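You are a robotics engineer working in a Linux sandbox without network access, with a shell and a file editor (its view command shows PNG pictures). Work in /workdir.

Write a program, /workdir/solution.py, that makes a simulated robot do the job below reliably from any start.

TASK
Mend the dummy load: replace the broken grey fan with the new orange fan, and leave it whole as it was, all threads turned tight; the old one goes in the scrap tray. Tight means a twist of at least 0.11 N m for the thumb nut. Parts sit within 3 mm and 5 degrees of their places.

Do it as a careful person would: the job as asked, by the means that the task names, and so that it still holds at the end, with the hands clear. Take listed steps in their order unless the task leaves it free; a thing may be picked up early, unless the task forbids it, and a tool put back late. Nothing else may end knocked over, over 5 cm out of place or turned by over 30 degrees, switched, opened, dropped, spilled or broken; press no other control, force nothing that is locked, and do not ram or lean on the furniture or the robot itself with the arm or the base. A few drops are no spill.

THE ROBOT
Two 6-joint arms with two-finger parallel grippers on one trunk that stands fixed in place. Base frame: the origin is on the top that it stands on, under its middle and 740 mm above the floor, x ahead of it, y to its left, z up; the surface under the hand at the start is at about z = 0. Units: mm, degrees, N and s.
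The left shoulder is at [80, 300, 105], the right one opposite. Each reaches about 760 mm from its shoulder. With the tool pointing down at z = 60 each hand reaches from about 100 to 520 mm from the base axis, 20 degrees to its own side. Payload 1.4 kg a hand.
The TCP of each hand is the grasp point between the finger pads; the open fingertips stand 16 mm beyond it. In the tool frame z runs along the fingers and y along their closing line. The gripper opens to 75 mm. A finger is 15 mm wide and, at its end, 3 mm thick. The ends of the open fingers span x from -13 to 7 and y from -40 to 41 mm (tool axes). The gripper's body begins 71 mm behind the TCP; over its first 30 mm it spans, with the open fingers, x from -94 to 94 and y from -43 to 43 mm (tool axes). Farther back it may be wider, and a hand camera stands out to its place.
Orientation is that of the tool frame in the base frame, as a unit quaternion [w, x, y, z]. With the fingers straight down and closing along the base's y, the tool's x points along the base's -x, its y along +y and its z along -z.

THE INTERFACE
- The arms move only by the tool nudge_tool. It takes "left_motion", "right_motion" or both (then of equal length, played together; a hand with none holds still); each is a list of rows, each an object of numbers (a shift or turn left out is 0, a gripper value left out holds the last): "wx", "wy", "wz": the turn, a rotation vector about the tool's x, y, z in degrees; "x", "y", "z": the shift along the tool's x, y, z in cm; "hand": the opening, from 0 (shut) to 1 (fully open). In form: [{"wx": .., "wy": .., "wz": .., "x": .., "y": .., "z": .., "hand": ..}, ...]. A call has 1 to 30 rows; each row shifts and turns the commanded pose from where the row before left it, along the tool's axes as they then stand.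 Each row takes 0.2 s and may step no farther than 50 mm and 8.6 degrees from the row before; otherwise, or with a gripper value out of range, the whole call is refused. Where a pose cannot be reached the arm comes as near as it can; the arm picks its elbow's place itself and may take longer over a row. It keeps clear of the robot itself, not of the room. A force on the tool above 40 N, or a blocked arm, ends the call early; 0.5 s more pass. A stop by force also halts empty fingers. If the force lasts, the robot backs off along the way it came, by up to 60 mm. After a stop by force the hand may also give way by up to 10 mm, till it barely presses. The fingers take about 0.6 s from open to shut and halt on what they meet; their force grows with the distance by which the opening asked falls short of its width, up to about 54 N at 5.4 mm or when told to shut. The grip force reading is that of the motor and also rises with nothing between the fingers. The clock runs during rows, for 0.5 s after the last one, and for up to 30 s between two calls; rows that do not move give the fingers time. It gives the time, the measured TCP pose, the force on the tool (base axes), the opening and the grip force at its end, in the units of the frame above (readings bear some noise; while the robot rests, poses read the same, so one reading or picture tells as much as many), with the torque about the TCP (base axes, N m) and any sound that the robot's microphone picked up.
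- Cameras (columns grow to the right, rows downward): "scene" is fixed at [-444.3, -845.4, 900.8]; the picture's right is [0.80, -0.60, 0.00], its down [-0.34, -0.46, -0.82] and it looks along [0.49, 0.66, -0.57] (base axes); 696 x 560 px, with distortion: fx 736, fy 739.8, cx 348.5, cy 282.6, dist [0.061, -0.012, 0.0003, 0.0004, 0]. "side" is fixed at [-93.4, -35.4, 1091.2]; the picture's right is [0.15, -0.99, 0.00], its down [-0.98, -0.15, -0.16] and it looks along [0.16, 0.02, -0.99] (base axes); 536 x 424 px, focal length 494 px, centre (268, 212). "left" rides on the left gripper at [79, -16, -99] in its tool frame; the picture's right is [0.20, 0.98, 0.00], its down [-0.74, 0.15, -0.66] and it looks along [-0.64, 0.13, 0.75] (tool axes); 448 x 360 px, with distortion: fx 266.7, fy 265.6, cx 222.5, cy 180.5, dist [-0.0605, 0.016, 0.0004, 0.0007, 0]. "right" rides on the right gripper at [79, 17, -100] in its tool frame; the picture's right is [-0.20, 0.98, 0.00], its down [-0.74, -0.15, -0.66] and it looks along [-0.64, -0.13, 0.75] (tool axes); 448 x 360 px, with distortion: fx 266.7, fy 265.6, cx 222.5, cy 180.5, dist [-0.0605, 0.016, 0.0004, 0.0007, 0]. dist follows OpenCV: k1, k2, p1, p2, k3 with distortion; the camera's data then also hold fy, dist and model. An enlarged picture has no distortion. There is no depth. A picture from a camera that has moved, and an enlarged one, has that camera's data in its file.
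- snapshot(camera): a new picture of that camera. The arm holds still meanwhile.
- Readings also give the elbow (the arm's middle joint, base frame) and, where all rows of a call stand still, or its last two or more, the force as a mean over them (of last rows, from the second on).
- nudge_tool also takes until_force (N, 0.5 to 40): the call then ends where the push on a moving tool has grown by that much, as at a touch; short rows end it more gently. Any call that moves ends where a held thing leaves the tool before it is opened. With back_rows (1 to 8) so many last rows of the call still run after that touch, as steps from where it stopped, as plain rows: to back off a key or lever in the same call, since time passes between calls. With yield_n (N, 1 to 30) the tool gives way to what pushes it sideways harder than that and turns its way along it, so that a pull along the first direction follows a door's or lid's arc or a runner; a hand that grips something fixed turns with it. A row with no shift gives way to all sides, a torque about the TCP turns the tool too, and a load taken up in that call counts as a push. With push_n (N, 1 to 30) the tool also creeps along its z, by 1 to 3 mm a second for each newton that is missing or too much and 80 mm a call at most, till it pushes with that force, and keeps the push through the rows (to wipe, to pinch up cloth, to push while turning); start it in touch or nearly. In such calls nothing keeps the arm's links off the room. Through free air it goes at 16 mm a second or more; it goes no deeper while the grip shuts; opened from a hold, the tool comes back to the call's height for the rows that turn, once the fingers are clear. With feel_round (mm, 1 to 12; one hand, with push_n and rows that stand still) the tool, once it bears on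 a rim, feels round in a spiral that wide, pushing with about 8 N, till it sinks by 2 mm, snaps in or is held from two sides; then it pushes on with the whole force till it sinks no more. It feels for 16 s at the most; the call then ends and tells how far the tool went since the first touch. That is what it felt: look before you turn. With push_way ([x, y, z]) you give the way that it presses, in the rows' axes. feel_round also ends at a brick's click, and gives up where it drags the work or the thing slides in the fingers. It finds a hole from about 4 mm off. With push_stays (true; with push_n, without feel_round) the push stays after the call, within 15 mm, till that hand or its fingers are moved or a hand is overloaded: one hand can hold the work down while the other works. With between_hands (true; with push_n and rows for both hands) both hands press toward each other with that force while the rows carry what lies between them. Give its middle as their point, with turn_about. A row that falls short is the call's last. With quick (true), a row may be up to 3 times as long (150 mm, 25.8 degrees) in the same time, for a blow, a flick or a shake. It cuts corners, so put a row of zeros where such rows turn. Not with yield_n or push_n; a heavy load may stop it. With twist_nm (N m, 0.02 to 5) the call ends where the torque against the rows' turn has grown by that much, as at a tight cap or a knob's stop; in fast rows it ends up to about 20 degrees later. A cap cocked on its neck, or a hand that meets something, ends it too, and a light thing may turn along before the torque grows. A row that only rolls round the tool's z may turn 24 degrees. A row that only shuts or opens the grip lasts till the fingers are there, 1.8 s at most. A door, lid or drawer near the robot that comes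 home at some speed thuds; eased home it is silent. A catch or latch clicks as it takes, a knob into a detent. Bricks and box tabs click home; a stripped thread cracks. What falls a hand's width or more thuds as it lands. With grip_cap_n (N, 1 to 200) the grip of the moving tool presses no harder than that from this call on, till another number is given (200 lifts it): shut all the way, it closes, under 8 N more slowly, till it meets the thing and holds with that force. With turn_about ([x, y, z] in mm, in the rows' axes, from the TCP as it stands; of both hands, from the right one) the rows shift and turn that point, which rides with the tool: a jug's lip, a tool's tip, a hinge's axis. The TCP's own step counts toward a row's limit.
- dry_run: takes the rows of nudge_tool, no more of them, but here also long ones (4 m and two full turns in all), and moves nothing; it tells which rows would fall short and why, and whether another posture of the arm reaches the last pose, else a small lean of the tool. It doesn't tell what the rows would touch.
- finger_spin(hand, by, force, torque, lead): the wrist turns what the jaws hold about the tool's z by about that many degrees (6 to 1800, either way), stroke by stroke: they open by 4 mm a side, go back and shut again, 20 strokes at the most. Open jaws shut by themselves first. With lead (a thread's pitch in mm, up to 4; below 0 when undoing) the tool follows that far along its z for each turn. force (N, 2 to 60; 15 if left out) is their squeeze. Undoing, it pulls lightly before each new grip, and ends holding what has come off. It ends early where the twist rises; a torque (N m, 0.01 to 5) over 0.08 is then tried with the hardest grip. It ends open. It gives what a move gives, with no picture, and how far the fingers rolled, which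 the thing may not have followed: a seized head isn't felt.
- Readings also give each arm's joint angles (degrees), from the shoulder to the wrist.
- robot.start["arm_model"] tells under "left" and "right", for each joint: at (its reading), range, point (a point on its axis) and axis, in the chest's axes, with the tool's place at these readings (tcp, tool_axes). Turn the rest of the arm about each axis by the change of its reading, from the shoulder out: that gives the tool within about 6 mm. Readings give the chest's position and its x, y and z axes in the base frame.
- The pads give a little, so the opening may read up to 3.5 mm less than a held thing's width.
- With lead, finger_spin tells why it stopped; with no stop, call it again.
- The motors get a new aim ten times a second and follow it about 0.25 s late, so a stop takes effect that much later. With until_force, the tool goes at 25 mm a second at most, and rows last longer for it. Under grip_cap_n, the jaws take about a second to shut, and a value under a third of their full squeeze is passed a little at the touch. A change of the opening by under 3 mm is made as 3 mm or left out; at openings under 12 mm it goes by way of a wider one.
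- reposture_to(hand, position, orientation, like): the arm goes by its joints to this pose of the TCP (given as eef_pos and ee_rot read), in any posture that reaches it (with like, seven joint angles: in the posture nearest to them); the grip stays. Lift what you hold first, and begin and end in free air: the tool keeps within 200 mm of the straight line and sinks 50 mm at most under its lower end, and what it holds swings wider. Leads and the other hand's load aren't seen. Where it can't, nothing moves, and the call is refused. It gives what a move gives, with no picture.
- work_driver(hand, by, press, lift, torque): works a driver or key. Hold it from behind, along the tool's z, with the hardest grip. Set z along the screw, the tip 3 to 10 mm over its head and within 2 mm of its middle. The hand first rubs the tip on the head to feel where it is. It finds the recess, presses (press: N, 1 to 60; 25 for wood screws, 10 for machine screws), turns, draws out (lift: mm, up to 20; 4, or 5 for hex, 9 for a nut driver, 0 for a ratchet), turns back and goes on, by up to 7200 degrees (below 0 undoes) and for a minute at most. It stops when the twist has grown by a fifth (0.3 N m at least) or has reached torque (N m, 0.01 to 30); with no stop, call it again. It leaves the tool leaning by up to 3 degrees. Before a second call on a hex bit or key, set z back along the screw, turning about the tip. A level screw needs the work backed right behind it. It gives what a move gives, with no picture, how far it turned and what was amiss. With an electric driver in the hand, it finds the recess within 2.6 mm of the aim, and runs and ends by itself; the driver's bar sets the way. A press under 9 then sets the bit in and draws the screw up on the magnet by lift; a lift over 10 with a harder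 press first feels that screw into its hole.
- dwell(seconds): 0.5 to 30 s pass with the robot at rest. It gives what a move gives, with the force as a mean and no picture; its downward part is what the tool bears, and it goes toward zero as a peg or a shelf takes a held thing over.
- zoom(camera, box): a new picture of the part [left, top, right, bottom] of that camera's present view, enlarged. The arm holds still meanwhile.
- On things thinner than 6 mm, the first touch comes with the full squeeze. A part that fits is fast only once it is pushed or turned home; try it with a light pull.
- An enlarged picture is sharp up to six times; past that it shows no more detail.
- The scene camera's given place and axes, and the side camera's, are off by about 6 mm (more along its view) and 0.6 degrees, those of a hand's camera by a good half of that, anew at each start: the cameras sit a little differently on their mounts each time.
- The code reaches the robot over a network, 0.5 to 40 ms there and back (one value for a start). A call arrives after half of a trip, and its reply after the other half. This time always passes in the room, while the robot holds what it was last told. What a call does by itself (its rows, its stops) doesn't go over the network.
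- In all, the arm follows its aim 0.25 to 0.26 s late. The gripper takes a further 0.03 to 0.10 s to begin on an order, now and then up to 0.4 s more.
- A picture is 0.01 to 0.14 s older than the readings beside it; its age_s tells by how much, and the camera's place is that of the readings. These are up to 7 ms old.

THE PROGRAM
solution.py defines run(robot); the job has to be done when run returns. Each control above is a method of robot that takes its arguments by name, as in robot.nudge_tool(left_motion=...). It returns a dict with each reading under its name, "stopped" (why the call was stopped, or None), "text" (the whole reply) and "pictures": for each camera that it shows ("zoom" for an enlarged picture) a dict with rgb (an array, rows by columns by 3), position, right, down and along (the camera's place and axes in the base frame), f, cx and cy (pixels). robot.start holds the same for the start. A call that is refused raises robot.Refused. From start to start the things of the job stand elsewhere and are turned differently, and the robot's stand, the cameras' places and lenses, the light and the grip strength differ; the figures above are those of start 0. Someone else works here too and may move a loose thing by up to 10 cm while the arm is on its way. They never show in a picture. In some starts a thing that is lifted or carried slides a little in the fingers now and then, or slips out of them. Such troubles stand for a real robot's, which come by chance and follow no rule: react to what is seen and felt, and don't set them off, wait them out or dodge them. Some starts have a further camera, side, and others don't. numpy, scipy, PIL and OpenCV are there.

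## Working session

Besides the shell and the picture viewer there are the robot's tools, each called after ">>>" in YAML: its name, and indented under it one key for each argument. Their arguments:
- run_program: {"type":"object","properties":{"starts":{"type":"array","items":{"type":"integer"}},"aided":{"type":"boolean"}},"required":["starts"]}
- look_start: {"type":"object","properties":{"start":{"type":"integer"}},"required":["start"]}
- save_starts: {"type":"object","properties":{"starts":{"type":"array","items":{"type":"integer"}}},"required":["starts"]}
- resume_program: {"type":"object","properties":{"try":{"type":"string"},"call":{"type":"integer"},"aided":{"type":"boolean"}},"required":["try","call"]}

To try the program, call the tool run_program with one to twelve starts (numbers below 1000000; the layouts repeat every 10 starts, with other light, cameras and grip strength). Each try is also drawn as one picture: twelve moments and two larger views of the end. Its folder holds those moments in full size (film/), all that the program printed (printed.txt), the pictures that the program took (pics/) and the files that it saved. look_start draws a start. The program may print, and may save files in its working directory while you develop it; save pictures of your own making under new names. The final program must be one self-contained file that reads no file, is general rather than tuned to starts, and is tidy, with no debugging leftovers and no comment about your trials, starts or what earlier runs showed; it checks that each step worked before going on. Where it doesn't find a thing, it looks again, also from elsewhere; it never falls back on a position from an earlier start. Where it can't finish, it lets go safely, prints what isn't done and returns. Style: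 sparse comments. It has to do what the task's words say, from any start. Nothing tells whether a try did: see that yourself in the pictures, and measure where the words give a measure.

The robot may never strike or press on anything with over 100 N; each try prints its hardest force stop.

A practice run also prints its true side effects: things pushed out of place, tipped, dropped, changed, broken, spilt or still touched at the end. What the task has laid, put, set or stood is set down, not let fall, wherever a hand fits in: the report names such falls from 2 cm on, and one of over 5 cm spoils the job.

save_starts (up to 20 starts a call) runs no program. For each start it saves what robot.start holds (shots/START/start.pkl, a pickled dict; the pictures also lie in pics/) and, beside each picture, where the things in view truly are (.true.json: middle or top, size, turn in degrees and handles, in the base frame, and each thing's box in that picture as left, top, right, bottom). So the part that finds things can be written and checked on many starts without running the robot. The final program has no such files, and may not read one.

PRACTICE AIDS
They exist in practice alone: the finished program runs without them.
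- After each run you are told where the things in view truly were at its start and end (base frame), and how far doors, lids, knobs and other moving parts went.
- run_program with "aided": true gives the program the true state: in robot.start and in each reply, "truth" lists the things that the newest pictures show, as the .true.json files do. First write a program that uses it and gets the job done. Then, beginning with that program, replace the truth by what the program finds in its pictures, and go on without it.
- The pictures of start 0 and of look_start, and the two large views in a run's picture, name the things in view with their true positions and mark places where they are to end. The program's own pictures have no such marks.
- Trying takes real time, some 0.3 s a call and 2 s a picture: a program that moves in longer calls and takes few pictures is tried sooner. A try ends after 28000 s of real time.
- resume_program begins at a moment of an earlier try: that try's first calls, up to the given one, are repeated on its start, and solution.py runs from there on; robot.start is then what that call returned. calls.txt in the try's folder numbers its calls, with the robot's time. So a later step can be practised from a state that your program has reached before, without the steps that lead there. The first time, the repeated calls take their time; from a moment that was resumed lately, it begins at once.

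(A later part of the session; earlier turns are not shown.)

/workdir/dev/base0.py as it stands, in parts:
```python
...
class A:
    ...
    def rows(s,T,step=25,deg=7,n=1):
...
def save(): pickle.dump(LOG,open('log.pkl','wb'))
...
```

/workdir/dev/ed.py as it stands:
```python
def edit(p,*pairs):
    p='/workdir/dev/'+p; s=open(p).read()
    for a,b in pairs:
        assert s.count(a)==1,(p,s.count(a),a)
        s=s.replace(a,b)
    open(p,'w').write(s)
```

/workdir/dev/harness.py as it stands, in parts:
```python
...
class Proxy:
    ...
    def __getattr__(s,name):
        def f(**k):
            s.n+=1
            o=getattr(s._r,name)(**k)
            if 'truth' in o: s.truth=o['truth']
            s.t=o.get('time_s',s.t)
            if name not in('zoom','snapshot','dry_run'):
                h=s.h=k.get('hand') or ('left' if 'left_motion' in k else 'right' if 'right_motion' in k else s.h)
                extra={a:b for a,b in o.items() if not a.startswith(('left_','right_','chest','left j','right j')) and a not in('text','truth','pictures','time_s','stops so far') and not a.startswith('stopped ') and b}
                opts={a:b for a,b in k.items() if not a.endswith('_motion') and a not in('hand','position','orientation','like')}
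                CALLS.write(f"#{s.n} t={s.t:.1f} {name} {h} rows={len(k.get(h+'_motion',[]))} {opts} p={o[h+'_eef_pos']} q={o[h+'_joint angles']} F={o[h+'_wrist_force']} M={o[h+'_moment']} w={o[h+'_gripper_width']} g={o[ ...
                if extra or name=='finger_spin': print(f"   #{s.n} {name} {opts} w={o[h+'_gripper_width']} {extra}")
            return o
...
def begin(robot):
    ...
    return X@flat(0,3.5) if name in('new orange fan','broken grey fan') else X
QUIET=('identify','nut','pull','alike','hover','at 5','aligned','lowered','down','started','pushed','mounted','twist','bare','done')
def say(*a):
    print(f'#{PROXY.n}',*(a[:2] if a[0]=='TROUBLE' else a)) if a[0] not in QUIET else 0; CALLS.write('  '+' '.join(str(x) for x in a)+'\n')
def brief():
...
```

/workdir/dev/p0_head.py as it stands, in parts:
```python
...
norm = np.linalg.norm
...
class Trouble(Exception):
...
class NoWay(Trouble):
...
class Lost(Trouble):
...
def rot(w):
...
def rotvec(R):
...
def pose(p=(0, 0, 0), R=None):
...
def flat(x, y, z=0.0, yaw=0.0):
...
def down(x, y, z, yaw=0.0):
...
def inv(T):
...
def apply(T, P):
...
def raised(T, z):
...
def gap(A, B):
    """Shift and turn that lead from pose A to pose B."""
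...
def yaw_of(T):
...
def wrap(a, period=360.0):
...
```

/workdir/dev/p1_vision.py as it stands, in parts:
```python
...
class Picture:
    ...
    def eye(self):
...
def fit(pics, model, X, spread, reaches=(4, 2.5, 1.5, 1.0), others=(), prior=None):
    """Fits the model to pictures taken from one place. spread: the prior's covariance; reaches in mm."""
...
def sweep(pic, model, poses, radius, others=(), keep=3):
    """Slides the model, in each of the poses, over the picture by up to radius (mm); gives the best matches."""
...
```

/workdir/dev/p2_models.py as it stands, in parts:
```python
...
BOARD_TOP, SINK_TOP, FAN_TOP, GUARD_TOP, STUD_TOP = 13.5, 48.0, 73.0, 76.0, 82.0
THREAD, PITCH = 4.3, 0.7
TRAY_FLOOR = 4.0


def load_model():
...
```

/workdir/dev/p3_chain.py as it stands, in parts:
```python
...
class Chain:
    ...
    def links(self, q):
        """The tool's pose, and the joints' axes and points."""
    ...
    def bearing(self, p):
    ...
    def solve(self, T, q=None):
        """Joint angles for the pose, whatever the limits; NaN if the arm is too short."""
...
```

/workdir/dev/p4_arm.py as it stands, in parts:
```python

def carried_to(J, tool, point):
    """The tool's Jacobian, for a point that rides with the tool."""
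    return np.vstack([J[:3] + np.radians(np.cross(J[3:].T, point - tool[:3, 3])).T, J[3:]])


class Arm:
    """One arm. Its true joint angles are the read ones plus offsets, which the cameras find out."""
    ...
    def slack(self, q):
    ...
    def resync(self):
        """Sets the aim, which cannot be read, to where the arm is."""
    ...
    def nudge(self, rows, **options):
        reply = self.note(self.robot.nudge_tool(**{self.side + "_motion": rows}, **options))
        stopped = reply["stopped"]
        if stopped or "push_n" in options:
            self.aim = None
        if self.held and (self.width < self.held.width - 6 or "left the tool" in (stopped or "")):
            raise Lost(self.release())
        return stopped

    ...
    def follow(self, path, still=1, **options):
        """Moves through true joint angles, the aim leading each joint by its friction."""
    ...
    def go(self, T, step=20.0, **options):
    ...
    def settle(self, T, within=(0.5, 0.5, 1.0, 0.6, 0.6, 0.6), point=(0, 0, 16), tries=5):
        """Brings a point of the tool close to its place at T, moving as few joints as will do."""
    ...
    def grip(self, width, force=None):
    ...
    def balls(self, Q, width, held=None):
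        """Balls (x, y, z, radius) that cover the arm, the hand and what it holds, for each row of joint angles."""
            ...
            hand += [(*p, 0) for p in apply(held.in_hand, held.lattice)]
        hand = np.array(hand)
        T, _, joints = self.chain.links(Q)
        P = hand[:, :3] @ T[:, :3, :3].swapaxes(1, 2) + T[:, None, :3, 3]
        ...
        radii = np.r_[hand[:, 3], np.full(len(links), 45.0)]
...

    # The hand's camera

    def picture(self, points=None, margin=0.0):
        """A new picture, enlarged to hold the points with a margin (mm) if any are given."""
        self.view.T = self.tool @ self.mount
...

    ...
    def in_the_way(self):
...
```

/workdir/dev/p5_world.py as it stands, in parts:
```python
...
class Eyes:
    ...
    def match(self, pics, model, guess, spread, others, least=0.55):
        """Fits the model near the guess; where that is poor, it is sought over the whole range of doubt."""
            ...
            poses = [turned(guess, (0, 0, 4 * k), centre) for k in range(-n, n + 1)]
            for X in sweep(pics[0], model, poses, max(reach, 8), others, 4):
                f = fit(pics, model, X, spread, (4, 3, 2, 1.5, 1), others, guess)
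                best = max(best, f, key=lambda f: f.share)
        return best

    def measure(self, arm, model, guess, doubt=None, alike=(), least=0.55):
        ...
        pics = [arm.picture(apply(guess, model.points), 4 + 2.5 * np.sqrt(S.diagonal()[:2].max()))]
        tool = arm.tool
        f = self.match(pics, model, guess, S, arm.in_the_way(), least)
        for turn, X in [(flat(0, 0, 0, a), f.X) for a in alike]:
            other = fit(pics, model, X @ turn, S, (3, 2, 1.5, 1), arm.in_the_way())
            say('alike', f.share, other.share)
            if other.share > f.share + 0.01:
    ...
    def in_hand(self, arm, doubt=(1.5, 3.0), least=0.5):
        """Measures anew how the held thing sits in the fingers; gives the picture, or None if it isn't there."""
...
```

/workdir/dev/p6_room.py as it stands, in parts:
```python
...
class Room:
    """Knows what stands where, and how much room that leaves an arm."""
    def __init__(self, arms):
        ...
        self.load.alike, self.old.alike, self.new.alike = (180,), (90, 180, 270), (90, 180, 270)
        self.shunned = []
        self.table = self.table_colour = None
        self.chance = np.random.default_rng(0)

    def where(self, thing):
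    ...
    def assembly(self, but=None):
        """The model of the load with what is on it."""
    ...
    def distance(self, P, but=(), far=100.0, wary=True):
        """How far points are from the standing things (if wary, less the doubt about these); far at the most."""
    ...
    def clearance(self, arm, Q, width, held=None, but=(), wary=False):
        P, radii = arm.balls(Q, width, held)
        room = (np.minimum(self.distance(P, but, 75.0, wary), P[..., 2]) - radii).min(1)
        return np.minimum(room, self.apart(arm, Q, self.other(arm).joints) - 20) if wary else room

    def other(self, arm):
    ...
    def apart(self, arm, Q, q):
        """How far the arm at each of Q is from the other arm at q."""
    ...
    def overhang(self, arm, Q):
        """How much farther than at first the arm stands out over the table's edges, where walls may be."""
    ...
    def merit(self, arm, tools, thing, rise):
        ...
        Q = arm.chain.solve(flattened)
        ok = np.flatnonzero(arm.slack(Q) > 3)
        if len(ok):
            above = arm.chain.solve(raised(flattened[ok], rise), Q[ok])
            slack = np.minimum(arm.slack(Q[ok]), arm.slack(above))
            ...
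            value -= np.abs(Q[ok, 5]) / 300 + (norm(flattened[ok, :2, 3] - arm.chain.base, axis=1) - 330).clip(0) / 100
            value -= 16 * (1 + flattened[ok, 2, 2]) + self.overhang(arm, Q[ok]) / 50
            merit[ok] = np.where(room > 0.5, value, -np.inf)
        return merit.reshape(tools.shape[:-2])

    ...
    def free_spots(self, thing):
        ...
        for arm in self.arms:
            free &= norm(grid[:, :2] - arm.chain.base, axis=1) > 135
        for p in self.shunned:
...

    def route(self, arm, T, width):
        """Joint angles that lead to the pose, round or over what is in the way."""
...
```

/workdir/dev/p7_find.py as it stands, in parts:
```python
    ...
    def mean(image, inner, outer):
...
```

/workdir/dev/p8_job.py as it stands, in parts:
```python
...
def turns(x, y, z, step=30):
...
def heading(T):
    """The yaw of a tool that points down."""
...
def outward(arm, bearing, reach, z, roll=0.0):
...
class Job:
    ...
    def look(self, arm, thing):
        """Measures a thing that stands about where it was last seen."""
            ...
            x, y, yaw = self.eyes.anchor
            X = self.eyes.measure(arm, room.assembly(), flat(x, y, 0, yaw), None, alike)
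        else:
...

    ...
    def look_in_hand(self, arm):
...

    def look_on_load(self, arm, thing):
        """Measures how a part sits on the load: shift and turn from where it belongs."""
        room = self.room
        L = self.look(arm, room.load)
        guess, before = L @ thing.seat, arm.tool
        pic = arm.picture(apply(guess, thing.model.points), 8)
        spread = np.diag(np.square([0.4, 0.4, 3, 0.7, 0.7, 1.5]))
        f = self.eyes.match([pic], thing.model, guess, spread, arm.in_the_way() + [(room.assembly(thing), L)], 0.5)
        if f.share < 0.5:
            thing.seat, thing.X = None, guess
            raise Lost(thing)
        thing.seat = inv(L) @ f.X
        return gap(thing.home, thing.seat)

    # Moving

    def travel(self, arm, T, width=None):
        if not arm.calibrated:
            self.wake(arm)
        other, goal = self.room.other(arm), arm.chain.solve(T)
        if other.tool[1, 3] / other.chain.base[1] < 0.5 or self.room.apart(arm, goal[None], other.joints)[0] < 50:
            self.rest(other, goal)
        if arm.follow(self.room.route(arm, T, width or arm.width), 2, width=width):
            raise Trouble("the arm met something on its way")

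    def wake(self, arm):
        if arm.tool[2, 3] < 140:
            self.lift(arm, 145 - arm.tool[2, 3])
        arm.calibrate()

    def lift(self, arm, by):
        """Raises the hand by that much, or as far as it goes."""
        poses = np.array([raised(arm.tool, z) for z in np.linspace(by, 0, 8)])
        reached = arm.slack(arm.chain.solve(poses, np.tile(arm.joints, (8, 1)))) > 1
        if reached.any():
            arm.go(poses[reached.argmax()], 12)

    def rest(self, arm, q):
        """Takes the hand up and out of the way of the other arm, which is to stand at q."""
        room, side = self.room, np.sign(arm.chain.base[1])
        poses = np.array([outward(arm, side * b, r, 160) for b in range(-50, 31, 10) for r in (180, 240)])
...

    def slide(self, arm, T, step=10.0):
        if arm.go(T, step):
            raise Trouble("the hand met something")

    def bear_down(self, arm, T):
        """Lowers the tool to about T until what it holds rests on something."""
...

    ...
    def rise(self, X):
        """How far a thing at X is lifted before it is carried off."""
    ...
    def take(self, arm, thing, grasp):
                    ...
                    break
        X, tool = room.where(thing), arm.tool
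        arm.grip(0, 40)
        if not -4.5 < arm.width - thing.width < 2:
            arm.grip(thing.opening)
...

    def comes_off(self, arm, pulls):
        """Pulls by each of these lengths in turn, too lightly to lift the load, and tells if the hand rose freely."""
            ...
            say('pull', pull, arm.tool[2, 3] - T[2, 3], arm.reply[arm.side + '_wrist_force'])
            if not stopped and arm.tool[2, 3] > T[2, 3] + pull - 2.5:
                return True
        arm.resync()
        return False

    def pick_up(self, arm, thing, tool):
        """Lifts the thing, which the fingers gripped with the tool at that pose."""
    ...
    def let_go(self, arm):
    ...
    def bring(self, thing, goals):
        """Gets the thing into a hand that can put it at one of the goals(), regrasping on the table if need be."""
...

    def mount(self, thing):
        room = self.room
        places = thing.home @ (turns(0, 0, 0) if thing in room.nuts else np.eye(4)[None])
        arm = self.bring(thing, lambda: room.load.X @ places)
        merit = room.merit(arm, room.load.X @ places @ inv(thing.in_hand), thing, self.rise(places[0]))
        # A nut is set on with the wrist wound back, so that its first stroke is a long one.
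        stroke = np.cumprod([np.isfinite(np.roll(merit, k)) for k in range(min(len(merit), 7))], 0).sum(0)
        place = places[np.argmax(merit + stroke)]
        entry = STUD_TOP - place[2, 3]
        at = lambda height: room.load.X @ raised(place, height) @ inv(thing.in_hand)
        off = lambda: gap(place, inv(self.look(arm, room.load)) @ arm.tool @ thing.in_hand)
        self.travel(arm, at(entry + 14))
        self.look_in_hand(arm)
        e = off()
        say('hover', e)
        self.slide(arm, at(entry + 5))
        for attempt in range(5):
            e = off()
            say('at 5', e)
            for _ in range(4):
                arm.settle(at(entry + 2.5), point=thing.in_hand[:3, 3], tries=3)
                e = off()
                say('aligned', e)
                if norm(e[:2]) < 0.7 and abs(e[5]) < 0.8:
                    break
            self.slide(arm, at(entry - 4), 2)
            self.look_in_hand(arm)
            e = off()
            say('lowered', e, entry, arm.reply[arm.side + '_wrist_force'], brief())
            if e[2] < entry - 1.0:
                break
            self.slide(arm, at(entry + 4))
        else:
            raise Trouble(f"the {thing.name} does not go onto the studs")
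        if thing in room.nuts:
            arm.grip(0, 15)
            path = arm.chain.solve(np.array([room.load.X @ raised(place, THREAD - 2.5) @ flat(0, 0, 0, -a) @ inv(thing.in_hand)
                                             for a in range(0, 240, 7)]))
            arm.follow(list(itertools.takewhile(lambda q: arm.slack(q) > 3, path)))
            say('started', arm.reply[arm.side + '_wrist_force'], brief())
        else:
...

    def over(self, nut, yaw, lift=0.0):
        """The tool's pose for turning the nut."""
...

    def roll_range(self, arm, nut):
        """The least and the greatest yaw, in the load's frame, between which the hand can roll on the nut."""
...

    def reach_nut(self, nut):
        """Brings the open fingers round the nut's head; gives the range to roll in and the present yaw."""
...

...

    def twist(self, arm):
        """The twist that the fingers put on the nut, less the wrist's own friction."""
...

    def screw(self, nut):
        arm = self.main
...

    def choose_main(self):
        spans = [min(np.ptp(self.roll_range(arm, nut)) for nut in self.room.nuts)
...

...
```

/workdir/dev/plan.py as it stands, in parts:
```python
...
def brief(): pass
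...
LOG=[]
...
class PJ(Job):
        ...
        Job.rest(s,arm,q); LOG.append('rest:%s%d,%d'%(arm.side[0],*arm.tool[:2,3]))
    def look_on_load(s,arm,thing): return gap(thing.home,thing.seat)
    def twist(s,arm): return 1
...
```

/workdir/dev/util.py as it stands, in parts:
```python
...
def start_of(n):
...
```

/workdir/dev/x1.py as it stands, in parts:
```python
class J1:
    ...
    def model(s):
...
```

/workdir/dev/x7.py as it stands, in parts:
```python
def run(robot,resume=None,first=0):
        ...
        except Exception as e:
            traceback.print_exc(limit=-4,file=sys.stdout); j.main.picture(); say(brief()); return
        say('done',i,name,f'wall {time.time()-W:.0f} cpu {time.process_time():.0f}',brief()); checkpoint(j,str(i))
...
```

```bash
cd /workdir && cat > /tmp/t4.py <<'EOF'
import re
def say(*a): pass
class R:
    def __init__(s,st): s.start=st
st=start_of(1); arm=Arm(R(st),'left')
D=pickle.load(open('runs/019_start1/dry.pkl','rb'))
def seg(P,a,b):
    t=np.clip((P-a)@(b-a)/((b-a)@(b-a)),0,1); return norm(P-a-t[:,None]*(b-a),axis=1)
last=None; B=[]
for tilt,z,roll,Ts,text in D:
    if (tilt,z)!=last: print(); print(f'{tilt:3d} {z:3d}',end=': '); last=(tilt,z)
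    m=re.search(r'\(row (\d+): ([^;]*); short by ([\d.]+)',text)
    if not m or 'body' not in m[2] or int(m[1])<3: print('   -   ' if not m else '   j   ',end=' '); continue
    k=int(m[1])-1; r=norm(Ts[k][:2,3]-arm.chain.base)+min(float(m[3]),5)
    q=arm.chain.solve(outward(arm,20,r,z,roll)@pose(R=rot((0,tilt,0))))
    P,rad=arm.balls(q[None],75); P=P[0]; J=arm.chain.links(q)[2]; hand=np.arange(len(P))<len(P)-12
    d1=(seg(P,J[1],J[2])-rad)[hand]
    print(f'{r:3.0f}/{d1.min():3.0f}',end=' '); B.append(q)
np.save('dev/bound.npy',np.array(B))
EOF
dev/mk /tmp/t4.py
```

```text
  0  20: 140/ 59 128/ 57 124/ 59 118/ 49 155/ 45 165/ 42 148/ 41 105/ 45 105/ 55 125/ 60 130/ 59 140/ 59 
  0  40: 140/ 52 130/ 51 129/ 56 110/ 48 150/ 45 160/ 42 135/ 36    -    108/ 52 125/ 53 130/ 51 140/ 52 
  0  65: 135/ 46 125/ 44 124/ 50 108/ 50 135/ 42 148/ 40 120/ 35    -    105/ 47 125/ 51 125/ 44 135/ 46 
  0  90: 125/ 46 115/ 44 115/ 48 104/ 50 100/ 31 119/ 30    -       -    104/ 50 115/ 48 118/ 47 125/ 46 
  0 115: 110/ 44 109/ 47 109/ 48 100/ 48    -       -       -       -    100/ 48 110/ 49 110/ 48 114/ 48 
  0 145:    j       j       j       j       -       -       -       -       j       j       j       j    
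 25  20: 124/ 52 118/ 57    -    114/ 46 118/ 39 120/ 40 104/ 38    -       -    105/ 60 130/ 67 160/ 85 
 25  40: 135/ 56 124/ 52 105/ 50 105/ 41 108/ 33 110/ 34    -       -       -    105/ 50 125/ 53 160/ 77 
 25  65: 135/ 48 120/ 44 108/ 48    -       -    100/ 31    -       -       -    110/ 50 124/ 48 140/ 52 
 25  90: 130/ 45 115/ 44 105/ 46  99/ 46    j       j       j       j    100/ 50 105/ 46 114/ 44 130/ 45 
 25 115: 120/ 45 108/ 46 104/ 46    j       j       j       j       j       j    105/ 47 105/ 44 120/ 45 
 25 145:    j       j       j       j       j       j       j       j       j       j       j       j    
-25  20:    j    130/ 55 130/ 56 125/ 46 174/ 45 203/ 45 190/ 49 114/ 28 129/ 50 135/ 61 130/ 55    j    
-25  40:    j    130/ 50 139/ 58 134/ 58 180/ 45 208/ 46 190/ 45 120/ 40 135/ 59 139/ 58 130/ 50    j    
-25  65:    j    125/ 44 135/ 52 130/ 54 170/ 41 203/ 44 183/ 43 105/ 48 125/ 50 135/ 52 125/ 44    j    
-25  90:    j    119/ 47 125/ 50 115/ 49 150/ 43 185/ 41 155/ 38    -    110/ 45 123/ 48 118/ 46    j    
-25 115:    j       j    109/ 50    -    115/ 45 165/ 42    -       -       -    105/ 46    j       j    
-25 145:    j       j       j       -       -       -       -       -       -       j       j       j    
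```

```bash
cd /workdir && cat > dev/x9.py <<'EOF'
def run(robot):
    robot=begin(robot); j=Job(robot); out=[]; W=time.time(); arm=j.arms[1]
    for y in(60,0,-50,-100,-130,-155):
      for z in(20,65,110):
        for roll in range(-105,106,30):
            Ts=[down(x,y,z,arm.chain.bearing(np.array([x,y]))+roll) for x in [260]+list(range(220,-61,-10))]
            A=arm.read; rows=[]
            for T in Ts:
                d,w=(T[:3,3]-A[:3,3])@A[:3,:3],rotvec(inv(A)@T); A=T
                rows.append(dict(zip(("x","y","z","wx","wy","wz"),np.r_[d/10,w].tolist())))
            o=robot.dry_run(right_motion=rows)
            out.append((y,z,roll,Ts,o['text']))
    pickle.dump(out,open('dry.pkl','wb')); print(time.time()-W)
EOF
dev/build dev/x9.py
cat > /tmp/t5.py <<'EOF'
import re
def say(*a): pass
class R:
    def __init__(s,st): s.start=st
st=start_of(1); arm=Arm(R(st),'right'); room=Room([arm,arm])
D=pickle.load(open('runs/020_start1/dry.pkl','rb'))
last=None; B=[]
for y,z,roll,Ts,text in D:
    if (y,z)!=last: print(); print(f'{y:4d} {z:3d}',end=': '); last=(y,z)
    m=re.search(r'\(row (\d+): ([^;]*); short by ([\d.]+)',text)
    if not m or 'body' not in m[2] or int(m[1])<2: print('     -    ' if not m else '     j    ',end=' '); continue
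    k=int(m[1])-1; x=Ts[k][0,3]+min(float(m[3]),10)
    q=arm.chain.solve(down(x,y,z,arm.chain.bearing(np.array([x,y]))+roll))
    P,rad=arm.balls(q[None],75); dm=room.distance(P[0],far=150.)-rad
    print(f'{x:3.0f}/{dm.min():3.0f}/{dm.argmin():2d}',end=' '); B.append(q)
np.save('dev/bound2.npy',np.array(B))
EOF
```

```text
(no output)
```

>>> run_program:
  starts: [1]
  aided: true

```text
start 1: the program ran to its end; ended at 1 s after 144 calls; force stops 0; side effects: none; picture: runs/020_start1/film.png
truly, at the start (base frame, mm): dummy load middle [171.0, 69.0, 41.0], turned -62.0 degrees; new orange fan middle [101.0, -149.0, 13.0], turned -140.0 degrees; white fan guard middle [171.0, 69.0, 81.0], turned -62.0 degrees; thumb nut middle [137.0, 79.0, 88.0], turned -62.0 degrees; thumb nut middle [205.0, 58.0, 88.0], turned -62.0 degrees; broken grey fan middle [168.0, 67.0, 61.0], turned -62.0 degrees; scrap tray top [236.0, 324.0, 4.0], turned -78.0 degrees; scrap tray middle [236.0, 324.0, 14.0], turned -78.0 degrees; fan leaflet middle [449.0, 195.0, 133.0], turned -94.0 degrees
truly, at the end (base frame, mm): dummy load middle [171.0, 69.0, 41.0], turned -62.0 degrees; new orange fan middle [101.0, -149.0, 13.0], turned -140.0 degrees; white fan guard middle [171.0, 69.0, 81.0], turned -62.0 degrees; thumb nut middle [137.0, 79.0, 88.0], turned -62.0 degrees; thumb nut middle [205.0, 58.0, 88.0], turned -62.0 degrees; broken grey fan middle [168.0, 67.0, 61.0], turned -62.0 degrees; scrap tray top [236.0, 324.0, 4.0], turned -78.0 degrees; scrap tray middle [236.0, 324.0, 14.0], turned -78.0 degrees; fan leaflet middle [449.0, 195.0, 133.0], turned -94.0 degrees
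64.0946569442749
```

```bash
cd /workdir && dev/mk /tmp/t5.py
```

```text
  60  20:  74/  5/33  47/ -1/47  96/-25/46  60/-24/46  80/  3/53  89/ -2/16 109/ -8/14 125/  0/36 
  60  65:  64/ -0/30  40/ -5/47  80/-36/46  36/-34/46  65/ -7/53  70/-15/54  84/-18/54 100/-14/36 
  60 110:  37/-10/33  15/-12/47  60/-48/46      j          j      35/-42/54  69/-28/54  80/-29/36 
   0  20:  57/-24/47 110/-27/46  80/-13/46 100/  2/16 106/ -3/16 120/ -8/14 146/  0/36 127/ -1/35 
   0  65:  54/-25/47  97/-37/46  78/-13/46  90/ -4/13  94/ -6/12 100/-15/14 120/-10/36 100/-23/35 
   0 110:  40/-36/47  80/-51/46  55/-11/46  65/-17/16  66/-26/16  86/-27/14 100/-27/36  86/-34/34 
 -50  20:  99/-23/46  70/ -3/46  89/  3/16  94/ -3/16 109/ -3/14 134/  7/36 119/ -0/36 127/  0/34 
 -50  65:  85/-36/46  68/ -5/46  78/ -4/13  79/ -6/13  88/-14/14 114/ -0/36  89/-23/59 110/ -9/34 
 -50 110:  70/-47/46  44/ -9/16  50/-22/16  50/-31/15  70/-31/14  97/-17/36  74/-38/59  97/-17/34 
-100  20:  25/  3/16  34/ -4/16  50/ -4/15  70/ -9/14 100/  5/36  75/-22/59  95/ -6/59  34/ -4/59 
-100  65: -25/-24/59 -10/-35/59  24/-18/59  55/ -7/14  50/-33/59  50/-45/59  76/-22/59      -     
-100 110: -36/-31/59 -20/-43/59  10/-33/59  44/-15/59  30/-54/59  40/-49/59  60/-29/59      -     
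-130  20:  70/ 21/46 -10/-13/59  29/ -1/14  60/  4/36  46/-22/59  60/-14/59      -     107/ 32/59 
-130  65:      -     -21/-21/59   7/-21/59  19/-30/59  36/-28/59  44/-22/59      -          -     
-130 110:      -     -33/-26/59 -10/-34/59  10/-36/59  27/-32/59  16/-16/59      -          -     
-155  20: 127/ 46/46 110/ 66/46  58/ 41/14   0/ -9/59 138/ 74/14 109/ 46/36 127/ 51/59 150/ 64/59 
-155  65: 104/ 51/46  96/ 73/46 -30/-10/59 -10/-10/59  76/ 27/59      -     104/ 37/59 100/ 50/59 
-155 110:      -          -     -40/ -8/59 -24/ -5/59      -          -          -          -     
```

```bash
cd /workdir && for s in 23 25 28; do echo == $s; sed -n '/done 3/,/done 5/p' runs/017_start$s/moves.txt | grep "^  [a-z]\|push_n\|TROUBLE" | grep -v "alike\|identify" | sed 's/dum\[[^ ]* //; s/thu\[.*//; s/q=\[[^]]*\] //; s/  */ /g' | cut -c1-230; done; grep -h "  pull" runs/017_*/moves.txt | cut -c1-60 | tr '\n' ';'
```

```text
== 23
 done 3 put the grey fan in the tray wall 545 cpu 22 ora[135,28,13]y62t0 fan[296,123,8]y-60t0 
 bare 15 0
 hover [-6.34 -1.1 48.02 0.08 0.59 0.4 ]
 at 5 [-1.98 -1.19 37.03 -0.48 0.18 0.39]
 aligned [ 0.17 0.25 35.63 -0.12 0.09 0.36]
 lowered [ 0.05 -0.87 28.03 -0.2 -0. -0.41] 34.0 [2.5, -0.2, 0.7] ora[338,302,88]y-79t0 fan[296,123,8]y-60t0 
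 down [ 0.45 -1.01 0.41 -0.18 -0.26 0.06] [1.1, 0.6, 5.1] ora[338,302,61]y-79t0 fan[296,123,8]y-60t0 
#233 t=344.4 nudge_tool left rows=10 {'push_n': 8, 'push_way': [9.012640657831942e-05, 0.00519782807418744, 0.9999864871389723]} p=[340.3, 304.3, 66.5] F=[0.6, -1.1, 9.2] M=[0.28, -0.14, -0.04] w=59.5 g=39.5 {}
 pushed 8 [ 0.42 -0.91 0.37 -0.12 -0.24 0.11] [0.6, -1.1, 9.2] ora[338,302,61]y-79t0 fan[296,123,8]y-60t0 
 mounted [ 0.12 -0.31 1.72 -0.54 0.08 0.08] ora[338,302,61]y-79t0 fan[296,123,8]y-60t0 
 done 4 fit the orange fan wall 634 cpu 26 ora[338,302,61]y-79t0 fan[296,123,8]y-60t0 
 hover [-1.21 -1.17 21.47 0.43 0.07 0.07]
 at 5 [-0.48 -0.67 13.25 -0.34 0.04 0.07]
 aligned [-0.26 0.05 11.5 -0.18 -0.02 0.18]
 lowered [-0.26 -0.65 3.72 -0.18 -0.1 -0.36] 9.0 [0.6, 0.5, 1.0] ora[338,302,61]y-79t0 fan[342,303,84]y-79t1 
 down [ 0.05 -0.72 -0.09 -0.07 0.35 -0.19] [-0.2, 1.1, 5.4] ora[338,302,61]y-79t0 fan[342,303,81]y-79t0 
 mounted [-0.02 0.11 0.3 -0.32 0.14 -0.25] ora[338,302,61]y-79t0 fan[342,303,81]y-79t0 
 done 5 fit the guard wall 677 cpu 27 ora[338,302,61]y-79t0 fan[342,303,81]y-79t0 
== 25
 done 3 put the grey fan in the tray wall 544 cpu 20 ora[212,89,13]y34t0 fan[191,283,8]y-89t0 
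 bare 33 0
 hover [ 1.04 -0.31 49.13 0.17 -0.1 0.52]
 at 5 [ 0.56 -2.87 37.9 -0.25 0.05 0.33]
 aligned [-0.37 -0.68 36.12 -0.05 0.07 -0.09]
 aligned [ 0.19 0.19 36.5 0.11 -0.12 -0.07]
 lowered [ 0.32 0.32 30.7 -0.12 -0.06 0.12] 34.0 [0.7, 0.3, 0.6] ora[335,317,91]y-99t0 fan[191,283,8]y-89t0 
 down [ 0.43 -0.79 0.21 -0.13 -0.08 0.11] [1.2, -1.2, 5.9] ora[334,317,61]y-99t0 fan[191,283,8]y-89t0 
#247 t=370.9 nudge_tool left rows=10 {'push_n': 8, 'push_way': [-0.005767437154107973, -0.014349629444284296, 0.9998804052502908]} p=[335.3, 319.5, 68.8] F=[3.1, -1.8, 9.2] M=[0.19, 0.01, -0.03] w=59.8 g=35.7 {}
 pushed 8 [ 0.43 -0.81 0.19 -0.1 -0.07 0.11] [3.1, -1.8, 9.2] ora[334,317,61]y-99t0 fan[191,283,8]y-89t0 
 mounted [ 0.11 -0.22 1.07 -0.46 -0.06 0.06] ora[334,317,61]y-99t0 fan[191,283,8]y-89t0 
 done 4 fit the orange fan wall 655 cpu 24 ora[334,317,61]y-99t0 fan[191,283,8]y-89t0 
 TROUBLE Lost('the guard is not where it was') Traceback (most recent call last):
 TROUBLE Lost('the guard is not where it was') Traceback (most recent call last):
 TROUBLE Lost('the guard is not where it was') Traceback (most recent call last):
 TROUBLE Lost('the guard is not where it was') Traceback (most recent call last):
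 TROUBLE Lost('the guard is not where it was') Traceback (most recent call last):
 TROUBLE Lost('the guard is not where it was') Traceback (most recent call last):
 TROUBLE Lost('the guard is not where it was') Traceback (most recent call last):
 ora[334,317,61]y-99t0 fan[191,283,8]y-89t0 
== 28
 done 3 put the grey fan in the tray wall 598 cpu 23 ora[261,52,13]y66t0 fan[329,-362,8]y-90t0 
 hover [-2.07 -0.48 46.44 -0.12 0.32 0.43]
 at 5 [ 0.51 -1.19 36.92 -0.45 0.14 -0.41]
 aligned [ 1.66 1.3 35.39 0.26 -0.43 -0.51]
 aligned [ 1.11 0.59 36.07 0.23 -0.11 -0.12]
 aligned [-0.33 -0.43 36.66 0.14 0.34 -0.07]
 lowered [ 0.64 -0.66 27.85 -0.49 -0.09 -0.01] 34.0 [0.5, -0.5, 0.1] ora[182,-136,88]y-45t0 fan[329,-362,8]y-90t0 
 down [ 0.57 -0.74 0.29 -0.34 -0.24 -0.07] [1.9, 0.5, 8.9] ora[182,-136,61]y-45t0 fan[329,-362,8]y-90t0 
#225 t=329.8 nudge_tool right rows=10 {'push_n': 8, 'push_way': [-0.013659410570294028, -0.0002477964301322377, 0.9999066751951411]} p=[179.8, -123.5, 68.0] F=[0.9, -0.4, 8.4] M=[0.27, -0.02, -0.01] w=59.6 g=36.6 {}
 pushed 8 [ 0.54 -0.74 0.28 -0.3 -0.23 -0.07] [0.9, -0.4, 8.4] ora[182,-136,61]y-45t0 fan[329,-362,8]y-90t0 
 mounted [-0.07 -0.04 0.87 -0.41 -0.05 -0.02] ora[182,-136,61]y-45t0 fan[329,-362,8]y-90t0 
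 done 4 fit the orange fan wall 659 cpu 26 ora[182,-136,61]y-45t0 fan[329,-362,8]y-90t0 
 hover [-0.73 -1.26 23.14 0.01 0.06 -0.22]
 at 5 [ 0.28 -1.7 12.37 -0.94 0.16 0.16]
 aligned [ 0.61 0.23 11.93 0.21 0.06 -0.05]
 lowered [ 0.36 -0.1 4.17 -0.01 0.01 -0.29] 9.0 [-0.3, -0.2, 1.1] ora[182,-136,61]y-45t0 fan[184,-133,85]y-45t0 
 down [ 0.67 -0.53 -0.04 -0.06 0.04 -0.16] [-0.4, 1.9, 6.3] ora[182,-136,61]y-45t0 fan[184,-134,81]y-45t0 
 mounted [ 0.01 0.21 0.37 -0.24 -0.19 -0.07] ora[182,-136,61]y-45t0 fan[184,-134,81]y-45t0 
 done 5 fit the guard wall 713 cpu 27 ora[182,-136,61]y-45t0 fan[184,-134,81]y-45t0 
  pull 5 0.3753794406408417 [-0.6, 0.9, -5.6];  pull 5 0.41125202413704187 [0.6, 0.1, -4.8];  pull 5 0.45112022249281836 [-0.3, -0.8, -6.6];  pull 5 3.0661993972663595 [0.1, 0.1, -1.9];  pull 5 0.561771336274802 [0.9, -0.7, -6.9];  pull 5 5.434026495058532 [0.5, -0.7, -1.4];  pull 6 5.170933069331994 [0.6, 0.5, -2.3];  pull 6 5.454309493282153 [0.7, 0.2, -2.0];  pull 5 0.19147577010214434 [-1.7, -0.8, -8.4];  pull 5 0.3407866205974983 [-0.8, -0.9, -7.4];  pull 5 3.01440793193008 [0.2, 1.0, -2.6];  pull 5 0.5105995736601017 [0.4, -1.7, -8.9];  pull 5 0.6683167735143769 [0.2, -0.4, -9.5];  pull 5 4.099203497869581 [-1.1, 0.6, -2.5];  pull 6 5.964987408785305 [-0.4, 0.1, -1.9];  pull 6 5.346605364491452 [-0.5, 0.3, -2.2];  pull 5 0.21880793475750693 [-1.1, -0.8, -8.2];  pull 5 0.37709789863831134 [-0.8, -0.6, -7.7];  pull 5 2.665990778060973 [0.1, 0.4, -1.7];  pull 5 0.270770037045196 [0.1, -0.3, -9.0];  pull 5 0.3823015957656253 [-0.7, -1.1, -8.7];  pull 5 6.197565093360993 [0.5, 0.1, -1.3];  pull 6 4.09669497003452 [0.2, 0.3, -2.3];  pull 6 6.078642607446739 [0.0, 0.5, -2.2];  pull 5 0.4957545349857071 [0.7, -1.6, -9.3];  pull 5 0.34876347287263343 [1.9, -1.1, -9.3];  pull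 5 6.064144662802988 [1.1, 0.2, -2.5];  pull 5 0.5187608273450053 [1.2, 0.0, -9.2];  pull 5 0.4370167577984887 [1.0, -0.2, -8.6];  pull 5 5.7288821797131675 [0.0, 0.3, -2.3];  pull 6 6.160595635008718 [-0.2, 0.8, -0.9];  pull 6 4.51025626467171 [0.1, 0.3, -2.8];
```

```bash
cd /workdir/dev && cat > /tmp/e2.py <<'EOF'
import sys,re; sys.path.insert(0,'/workdir/dev')
from ed import edit
edit('p4_arm.py',
("""        stopped = reply["stopped"]
""","""        stopped = reply["stopped"] or (SHORT if SHORT in reply["text"] else None)
"""),
("""def carried_to(""","""SHORT = "out of reach"


def carried_to("""),
("""    # The hand's camera
""","""    def folded(self, Q):
        \"\"\"How far the hand is from the axis of its own upper arm.\"\"\"
        P, radii = self.balls(Q, 75)
        joints = self.chain.links(Q - self.offset)[2]
        P, bone = P[:, :-12] - joints[:, None, 1], (joints[:, 2] - joints[:, 1])[:, None]
        along = np.clip(np.sum(P * bone, -1) / np.sum(bone * bone, -1), 0, 1)
        return (norm(P - along[..., None] * bone, axis=-1) - radii[:-12]).min(1)

    # The hand's camera
""".replace("Q - self.offset","Q")))
edit('p5_world.py',
("""            for X in sweep(pics[0], model, poses, max(reach, 8), others, 4):
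                f = fit(pics, model, X, spread, (4, 3, 2, 1.5, 1), others, guess)
                best = max(best, f, key=lambda f: f.share)
""","""            for X in sweep(pics[0], model, poses, max(reach, 8), others, 4):
                for coarse in ((), (12, 8, 6)) if reach > 12 else ((),):
                    f = fit(pics, model, X, spread, (*coarse, 4, 3, 2, 1.5, 1), others, guess)
                    best = max(best, f, key=lambda f: f.share)
"""))
edit('p6_room.py',
("""        self.shunned = []
""","""        self.shunned, self.barred = [], []
"""),
("""        room = (np.minimum(self.distance(P, but, 75.0, wary), P[..., 2]) - radii).min(1)
""","""        room = (np.minimum(self.distance(P, but, 75.0, wary), P[..., 2]) - radii).min(1)
        room = np.minimum(room, arm.folded(Q) - 50)
"""),
("""        ok = np.flatnonzero(arm.slack(Q) > 3)
        if len(ok):
            above""","""        for T in (T for a, T in self.barred if a is arm):
            Q[norm(gap(flattened, T) / (25, 25, 200, 15, 15, 20), axis=1) < 1] = np.nan
        ok = np.flatnonzero(arm.slack(Q) > 3)
        if len(ok):
            above"""),
("""self.overhang(arm, Q[ok]) / 50
""","""self.overhang(arm, Q[ok]) / 50 + (100 - arm.folded(Q[ok])).clip(0) / 15
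"""),
("arm.chain.base, axis=1) > 135","arm.chain.base, axis=1) > 170"))
s=open('p8_job.py').read()
def between(a,b,new):
    global s
    i=s.index(a); k=s.index(b,i); s=s[:i]+new+s[k:]
between("    def look_on_load(","    # Moving",'''    def look_on_load(self, arm, thing):
        """Measures how a part sits on the load: shift and turn from where it belongs."""
        room = self.room
        L = self.look(arm, room.load)
        guess = L @ thing.seat
        pic = arm.picture(apply(guess, thing.model.points), 8)
        spread = np.diag(np.square([0.4, 0.4, 3, 0.7, 0.7, 1.5]))
        f = self.eyes.match([pic], thing.model, guess, spread, arm.in_the_way() + [(room.assembly(thing), L)], 0.5)
        e = gap(thing.home, inv(L) @ f.X)
        if f.share < 0.5 or norm(e[:2]) > 3:
            thing.seat, thing.X = None, guess
            raise Lost(thing)
        thing.seat = thing.home @ (flat(0, 0, np.clip(e[2] - 0.4, 0, THREAD)) if thing in room.nuts else flat(*e[:2], 0, e[5]))
        return e

''')
between("    def mount(","    def over(",'''    def mount(self, thing):
        room, nut = self.room, thing in self.room.nuts
        places = thing.home @ (turns(0, 0, THREAD) if nut else np.eye(4)[None])
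        arm = self.bring(thing, lambda: room.load.X @ places)
        merit = room.merit(arm, room.load.X @ places @ inv(thing.in_hand), thing, self.rise(places[0]))
        # A nut is set on with the wrist wound back, so that its first stroke is a long one.
        stroke = np.cumprod([np.isfinite(np.roll(merit, k)) for k in range(min(len(merit), 7))], 0).sum(0)
        place = places[np.argmax(merit + stroke)]
        entry = STUD_TOP - place[2, 3]
        self.travel(arm, self.holding(arm, place, entry + 14))
        for attempt in range(5):
            self.line_up(arm, place, entry + 3)
            self.slide(arm, self.holding(arm, place, entry - 4), 2)
            self.look_in_hand(arm)
            e = self.off(arm, place)
            say('lowered', e, entry, arm.reply[arm.side + '_wrist_force'], brief())
            if norm(e[:2]) < 2.5 and (self.start_thread(arm, place) if nut else e[2] < entry - 1.3 and self.seat(arm, place)):
                break
            self.slide(arm, raised(arm.tool, entry + 6 - self.off(arm, place)[2]), 4)
        else:
            raise Trouble(f"the {thing.name} does not go onto the studs")
        self.let_go(arm)
        thing.seat = raised(thing.home, (THREAD - 0.3) * nut)
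        if not nut:
            self.slide(arm, raised(arm.tool, 25), 8)
            e = self.look_on_load(arm, thing)
            say('mounted', e, brief())

    def holding(self, arm, place, height):
        """The tool's pose that holds the thing that high over a place on the load."""
        return self.room.load.X @ raised(place, height) @ inv(arm.held.in_hand)

    def off(self, arm, place):
        """Measures the shift and turn of the held thing from a place on the load."""
        return gap(place, inv(self.look(arm, self.room.load)) @ arm.tool @ arm.held.in_hand)

    def line_up(self, arm, place, height):
        self.look_in_hand(arm)
        if norm(self.off(arm, place)[:2]) > 20:
            raise Lost(self.room.load)
        self.slide(arm, self.holding(arm, place, height + 3), 14)
        self.look(arm, self.room.load)
        for _ in range(5):
            arm.settle(self.holding(arm, place, height), point=arm.held.in_hand[:3, 3], tries=3)
            e = self.off(arm, place)
            say('aligned', e)
            if norm(e[:2]) < 0.7 and abs(e[5]) < 0.8:
                return

    def seat(self, arm, place):
        """Lowers a part along the studs and presses it home."""
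        self.slide(arm, self.holding(arm, place, -3), 5)
        for force in (8, 15, 22) if arm.held is self.room.new else (0, 8):
            if force:
                arm.nudge([{"x": 0.0}] * 10, push_n=force, push_way=(-arm.tool[2, :3]).tolist())
            self.look_in_hand(arm)
            e = self.off(arm, place)
            say('pushed', force, e, arm.reply[arm.side + '_wrist_force'], brief())
            if e[2] < 1.2:
                return True
        return False

    def start_thread(self, arm, place):
        """Gives the nut a first stroke, and tells by a light pull whether the thread has taken."""
        arm.grip(0, 20)
        poses = np.array([self.holding(arm, place @ flat(0, 0, 0, -a), -2) for a in range(0, 204, 7)])
        arm.follow(list(itertools.takewhile(lambda q: arm.slack(q) > 3, arm.chain.solve(poses))), 2, twist_nm=0.15)
        say('started', arm.reply[arm.side + '_wrist_force'], brief())
        return not self.comes_off(arm, (5,))

''')
between("    def screw(","    def choose_main(",'''    def tighten(self, arm, nut, yaw, low):
        """Turns on in small steps while the twist grows; tells whether it has got high enough."""
        arm.resync()
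        arm.grip(0, 200)
        for step in range(15):
            if yaw < low + 4:
                return False
            self.roll(arm, nut, yaw, yaw - 4, -1, 3)
            yaw -= 4
            twist = self.twist(arm)
            say('twist', yaw - low, twist, (arm.aim - arm.q)[5])
            if twist > TWIST or (step > 3 and twist < 0.05):
                return twist > TWIST
        return False

    def screw(self, nut):
        arm = self.main
        low, high, yaw = self.reach_nut(nut)
        for stroke in range(25):
            self.regrip(arm, nut, yaw, high, 20, stroke % 3 == 0)
            stopped = self.roll(arm, nut, high, low, -1.5, twist_nm=0.12)
            tight = stopped and self.tighten(arm, nut, self.yaw_between(arm, low, high), low)
            if stopped:
                arm.resync()
            arm.grip(nut.opening)
            yaw = self.yaw_between(arm, low, high)
            nut.seat = raised(nut.home, max(nut.seat[2, 3] - GUARD_TOP - PITCH * (high - yaw) / 360, 0))
            if tight:
                self.slide(arm, raised(arm.tool, 20), 12)
                e = self.look_on_load(arm, nut)
                say('tight', e, brief())
                if e[2] < 2.5:
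                    return
                self.unscrew(nut)
                raise Trouble("a thumb nut has jammed on its way down")
        raise Trouble("a thumb nut does not get tight")

''')
between("    def reach_nut(","    def twist(",'''    def yaw_between(self, arm, low, high):
        middle = (low + high) / 2
        return middle + wrap(heading(arm.tool) - yaw_of(self.room.load.X) - middle)

    def reach_nut(self, nut):
        """Brings the open fingers round the nut's head; gives the range to roll in and the present yaw."""
        arm = self.main
        T = self.over(nut, 0)
        if norm(gap(arm.tool, T)[:2]) > 5 or arm.tool[2, 3] > T[2, 3] + 15 or arm.tool[2, 2] > -0.99:
            middle = lambda height: self.over(nut, np.mean(self.roll_range(arm, nut)), height)
            for _ in range(4):
                self.travel(arm, middle(28), nut.opening)
                self.look(arm, nut)
                if norm(gap(arm.tool, middle(28))[:2]) < 20:
                    break
            self.slide(arm, middle(17))
            self.look(arm, nut)
            self.slide(arm, middle(0))
        low, high = self.roll_range(arm, nut)
        if high - low < 60:
            raise Trouble("the hand has no room to turn a thumb nut")
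        return low, high, self.yaw_between(arm, low, high)

    def regrip(self, arm, nut, start, end, force, look):
        """Rolls the open fingers round the nut and shuts them on it."""
        self.roll(arm, nut, start, end, 0.5, still=3 if look else 1)
        if look:
            e = self.look_on_load(arm, nut)
            say('nut', e, gap(arm.tool, self.over(nut, end)))
        arm.grip(0, force)
        if not -4.5 < arm.width - nut.width < 2:
            arm.grip(nut.opening)
            raise Lost(self.room.load)

    def unscrew(self, nut):
        """Turns the nut till it is off the thread, and lifts it."""
        arm = self.main
        low, high, yaw = self.reach_nut(nut)
        for stroke in range(25):
            self.regrip(arm, nut, yaw, low, 30 if stroke else 200, stroke % 3 == 0)
            self.roll(arm, nut, low, high, 0.5, still=2)
            nut.seat = raised(nut.home, min(nut.seat[2, 3] - GUARD_TOP + PITCH * (high - low) / 360, THREAD))
            yaw, tool = high, arm.tool
            if nut.seat[2, 3] > GUARD_TOP + THREAD - 0.6 and self.comes_off(arm, (5,)):
                return self.pick_up(arm, nut, tool)
            arm.grip(nut.opening)
        raise Trouble("a thumb nut does not come off")

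''')
between("    def travel(","    def wake(",'''    def travel(self, arm, T, width=None):
        if not arm.calibrated:
            self.wake(arm)
        other, goal = self.room.other(arm), arm.chain.solve(T)
        if other.tool[1, 3] / other.chain.base[1] < 0.5 or self.room.apart(arm, goal[None], other.joints)[0] < 50:
            self.rest(other, goal)
        try:
            path = self.room.route(arm, T, width or arm.width)
        except NoWay:
            self.room.barred.append((arm, T))
            raise
        self.check(arm, T, arm.follow(path, 2, width=width))

    def slide(self, arm, T, step=10.0):
        self.check(arm, T, arm.go(T, step))

    def check(self, arm, T, stopped):
        if stopped == SHORT:
            self.room.barred.append((arm, T))
            raise NoWay("a place is out of the arm's reach")
        if stopped:
            raise Trouble("the arm met something on its way")

''')
between("    def slide(self, arm, T, step=10.0):\n        if arm.go","    def bear_down(","")
open('p8_job.py','w').write(s)
edit('p8_job.py',
("""            if not stopped and arm.tool[2, 3] > T[2, 3] + pull - 2.5:
                return True
        arm.resync()
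        return False
""","""            if not stopped and arm.tool[2, 3] > T[2, 3] + pull - 3.2:
                return True
        arm.go(T, 5)
        return False
"""),
("""        X, tool = room.where(thing), arm.tool
        arm.grip(0, 40)
""","""        tool = arm.tool
        if norm(gap(tool, T) / (4, 4, 4, 5, 5, 5)) > 1:
            raise Trouble(f"the fingers do not get round the {thing.name}")
        arm.grip(0, 40)
"""),
("""flat(x, y, 0, yaw), None, alike)""","""flat(x, y, 0, yaw), None, alike, 0.55 if alike else 0.45)"""))
edit('p2_models.py',("TRAY_FLOOR = 4.0\n","TRAY_FLOOR = 4.0\nTWIST = 0.2\n"))
edit('plan.py',("    def look_on_load(s","""    def start_thread(s,arm,place):
        a=heading(arm.tool); g=arm.grip; arm.grip=lambda *a:0; Job.start_thread(s,arm,place); arm.grip=g; LOG.append('s%d'%((a-heading(arm.tool))%360)); return True
    def screw(s,nut):
        arm=s.main
        def g(w,f=None): arm.width=w or 20
        arm.grip=g; Job.screw(s,nut)
    def tighten(s,*a): return True
    def look_on_load(s"""),("return gap(thing.home,thing.seat)","return gap(thing.home,thing.seat)*(thing not in s.room.nuts)"))
EOF
python3 /tmp/e2.py && cd /workdir && timeout 560 dev/mk dev/plan.py 0 2>&1 | sed 's/(o[0-9]*) //g' | cut -c1-420
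```

```text
0 0 3s main=l [240, 248] (c-4) @280,99 @279,160 l:guard @379,379 l:grey  (c4) @207,349 r:orang (c4) (c7) l:guard rest:r267,-419 l:thumb (c8) s203 l:thumb (c8) s203
0 1 3s main=l [240, 248] @259,160 @280,100 l:guard @139,479 l:grey  (c4) @237,304 r:orang (c3) l:guard rest:r228,-361 l:thumb (c8) s174 l:thumb (c8) s188
0 2 2s main=l [240, 240] @279,120 @219,140 l:guard @219,399 r:grey  (c5) @274,-205 l:orang l:guard l:thumb (c8) s202 l:thumb (c8) s195
0 3 3s main=l [240, 248] @219,199 @279,440 l:guard @279,99 l:grey  (c4) @428,535 l:orang @162,61 l:orang l:guard l:thumb (c8) s195 l:thumb (c8) s188
0 4 2s main=l [248, 240] @259,460 @319,439 l:guard @199,160 l:grey  (c4) @431,502 l:orang l:guard l:thumb (c8) s188 l:thumb (c8) s181
0 5 3s main=l [240, 240] @219,399 @300,179 l:guard @299,479 l:grey  (c4) @483,502 l:orang (c-3) (c2) @197,118 l:orang l:guard l:thumb (c8) s202 l:thumb (c8) s203
0 6 2s main=r [240, 240] (c8) @259,-120 @219,-200 r:guard @159,-459 l:grey  (c5) @264,261 r:orang r:guard r:thumb (c8) s175 r:thumb (c8) s195
0 7 2s main=l [240, 248] @219,379 @220,120 l:guard @239,0 l:grey  (c4) @363,488 l:orang/ l:guard l:thumb (c8) s202 l:thumb (c8) s203
0 8 2s main=r [248, 248] (c-13) @279,-80 @239,-279 r:guard @340,-340 r:grey  rest:l267,419 (c7) @175,166 r:orang r:guard r:thumb (c8) s203 r:thumb (c8) s203
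0 9 6s main=l [248, 248] (c-19) @259,160 @240,220 l:guard (c8) @380,360 l:grey  (c8) @218,407 l:orang l:guard l:thumb (c8) s195 l:thumb (c8) s182
```

```bash
cd /workdir && python3 - <<'EOF'
import sys; sys.path.insert(0,'/workdir/dev')
import os; os.chdir('/workdir/dev')
from ed import edit
edit('p8_job.py',("""        if not nut:
            self.slide(arm, raised(arm.tool, 25), 8)
""","""        if not nut or arm is not self.main:
            self.slide(arm, raised(arm.tool, 25), 8)
"""))
edit('harness.py',("""print(f'#{PROXY.n}',*(a[:2] if a[0]=='TROUBLE' else a))""","""print(f'#{PROXY.n}',*(a[:2] if a[0] in('TROUBLE','tight') else a))"""),
("'bare','done')","'bare','done','survey')"),
("""if extra or name=='finger_spin': print(f"   #{s.n} {name} {opts} w={o[h+'_gripper_width']} {extra}")""","""if extra and 'torque grew' not in str(extra): print(f"   #{s.n} {name} {opts} w={o[h+'_gripper_width']} {str(list(extra.values())[0])[:110]}")"""))
edit('x7.py',("traceback.print_exc(limit=-4,file=sys.stdout); j.main.picture(); say(brief()); return","print('FAILED',repr(e),traceback.format_exc(limit=-2) if not isinstance(e,Trouble) else ''); j.main.picture(); return"))
EOF
dev/build dev/x7.py
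```

```text
(no output)
```

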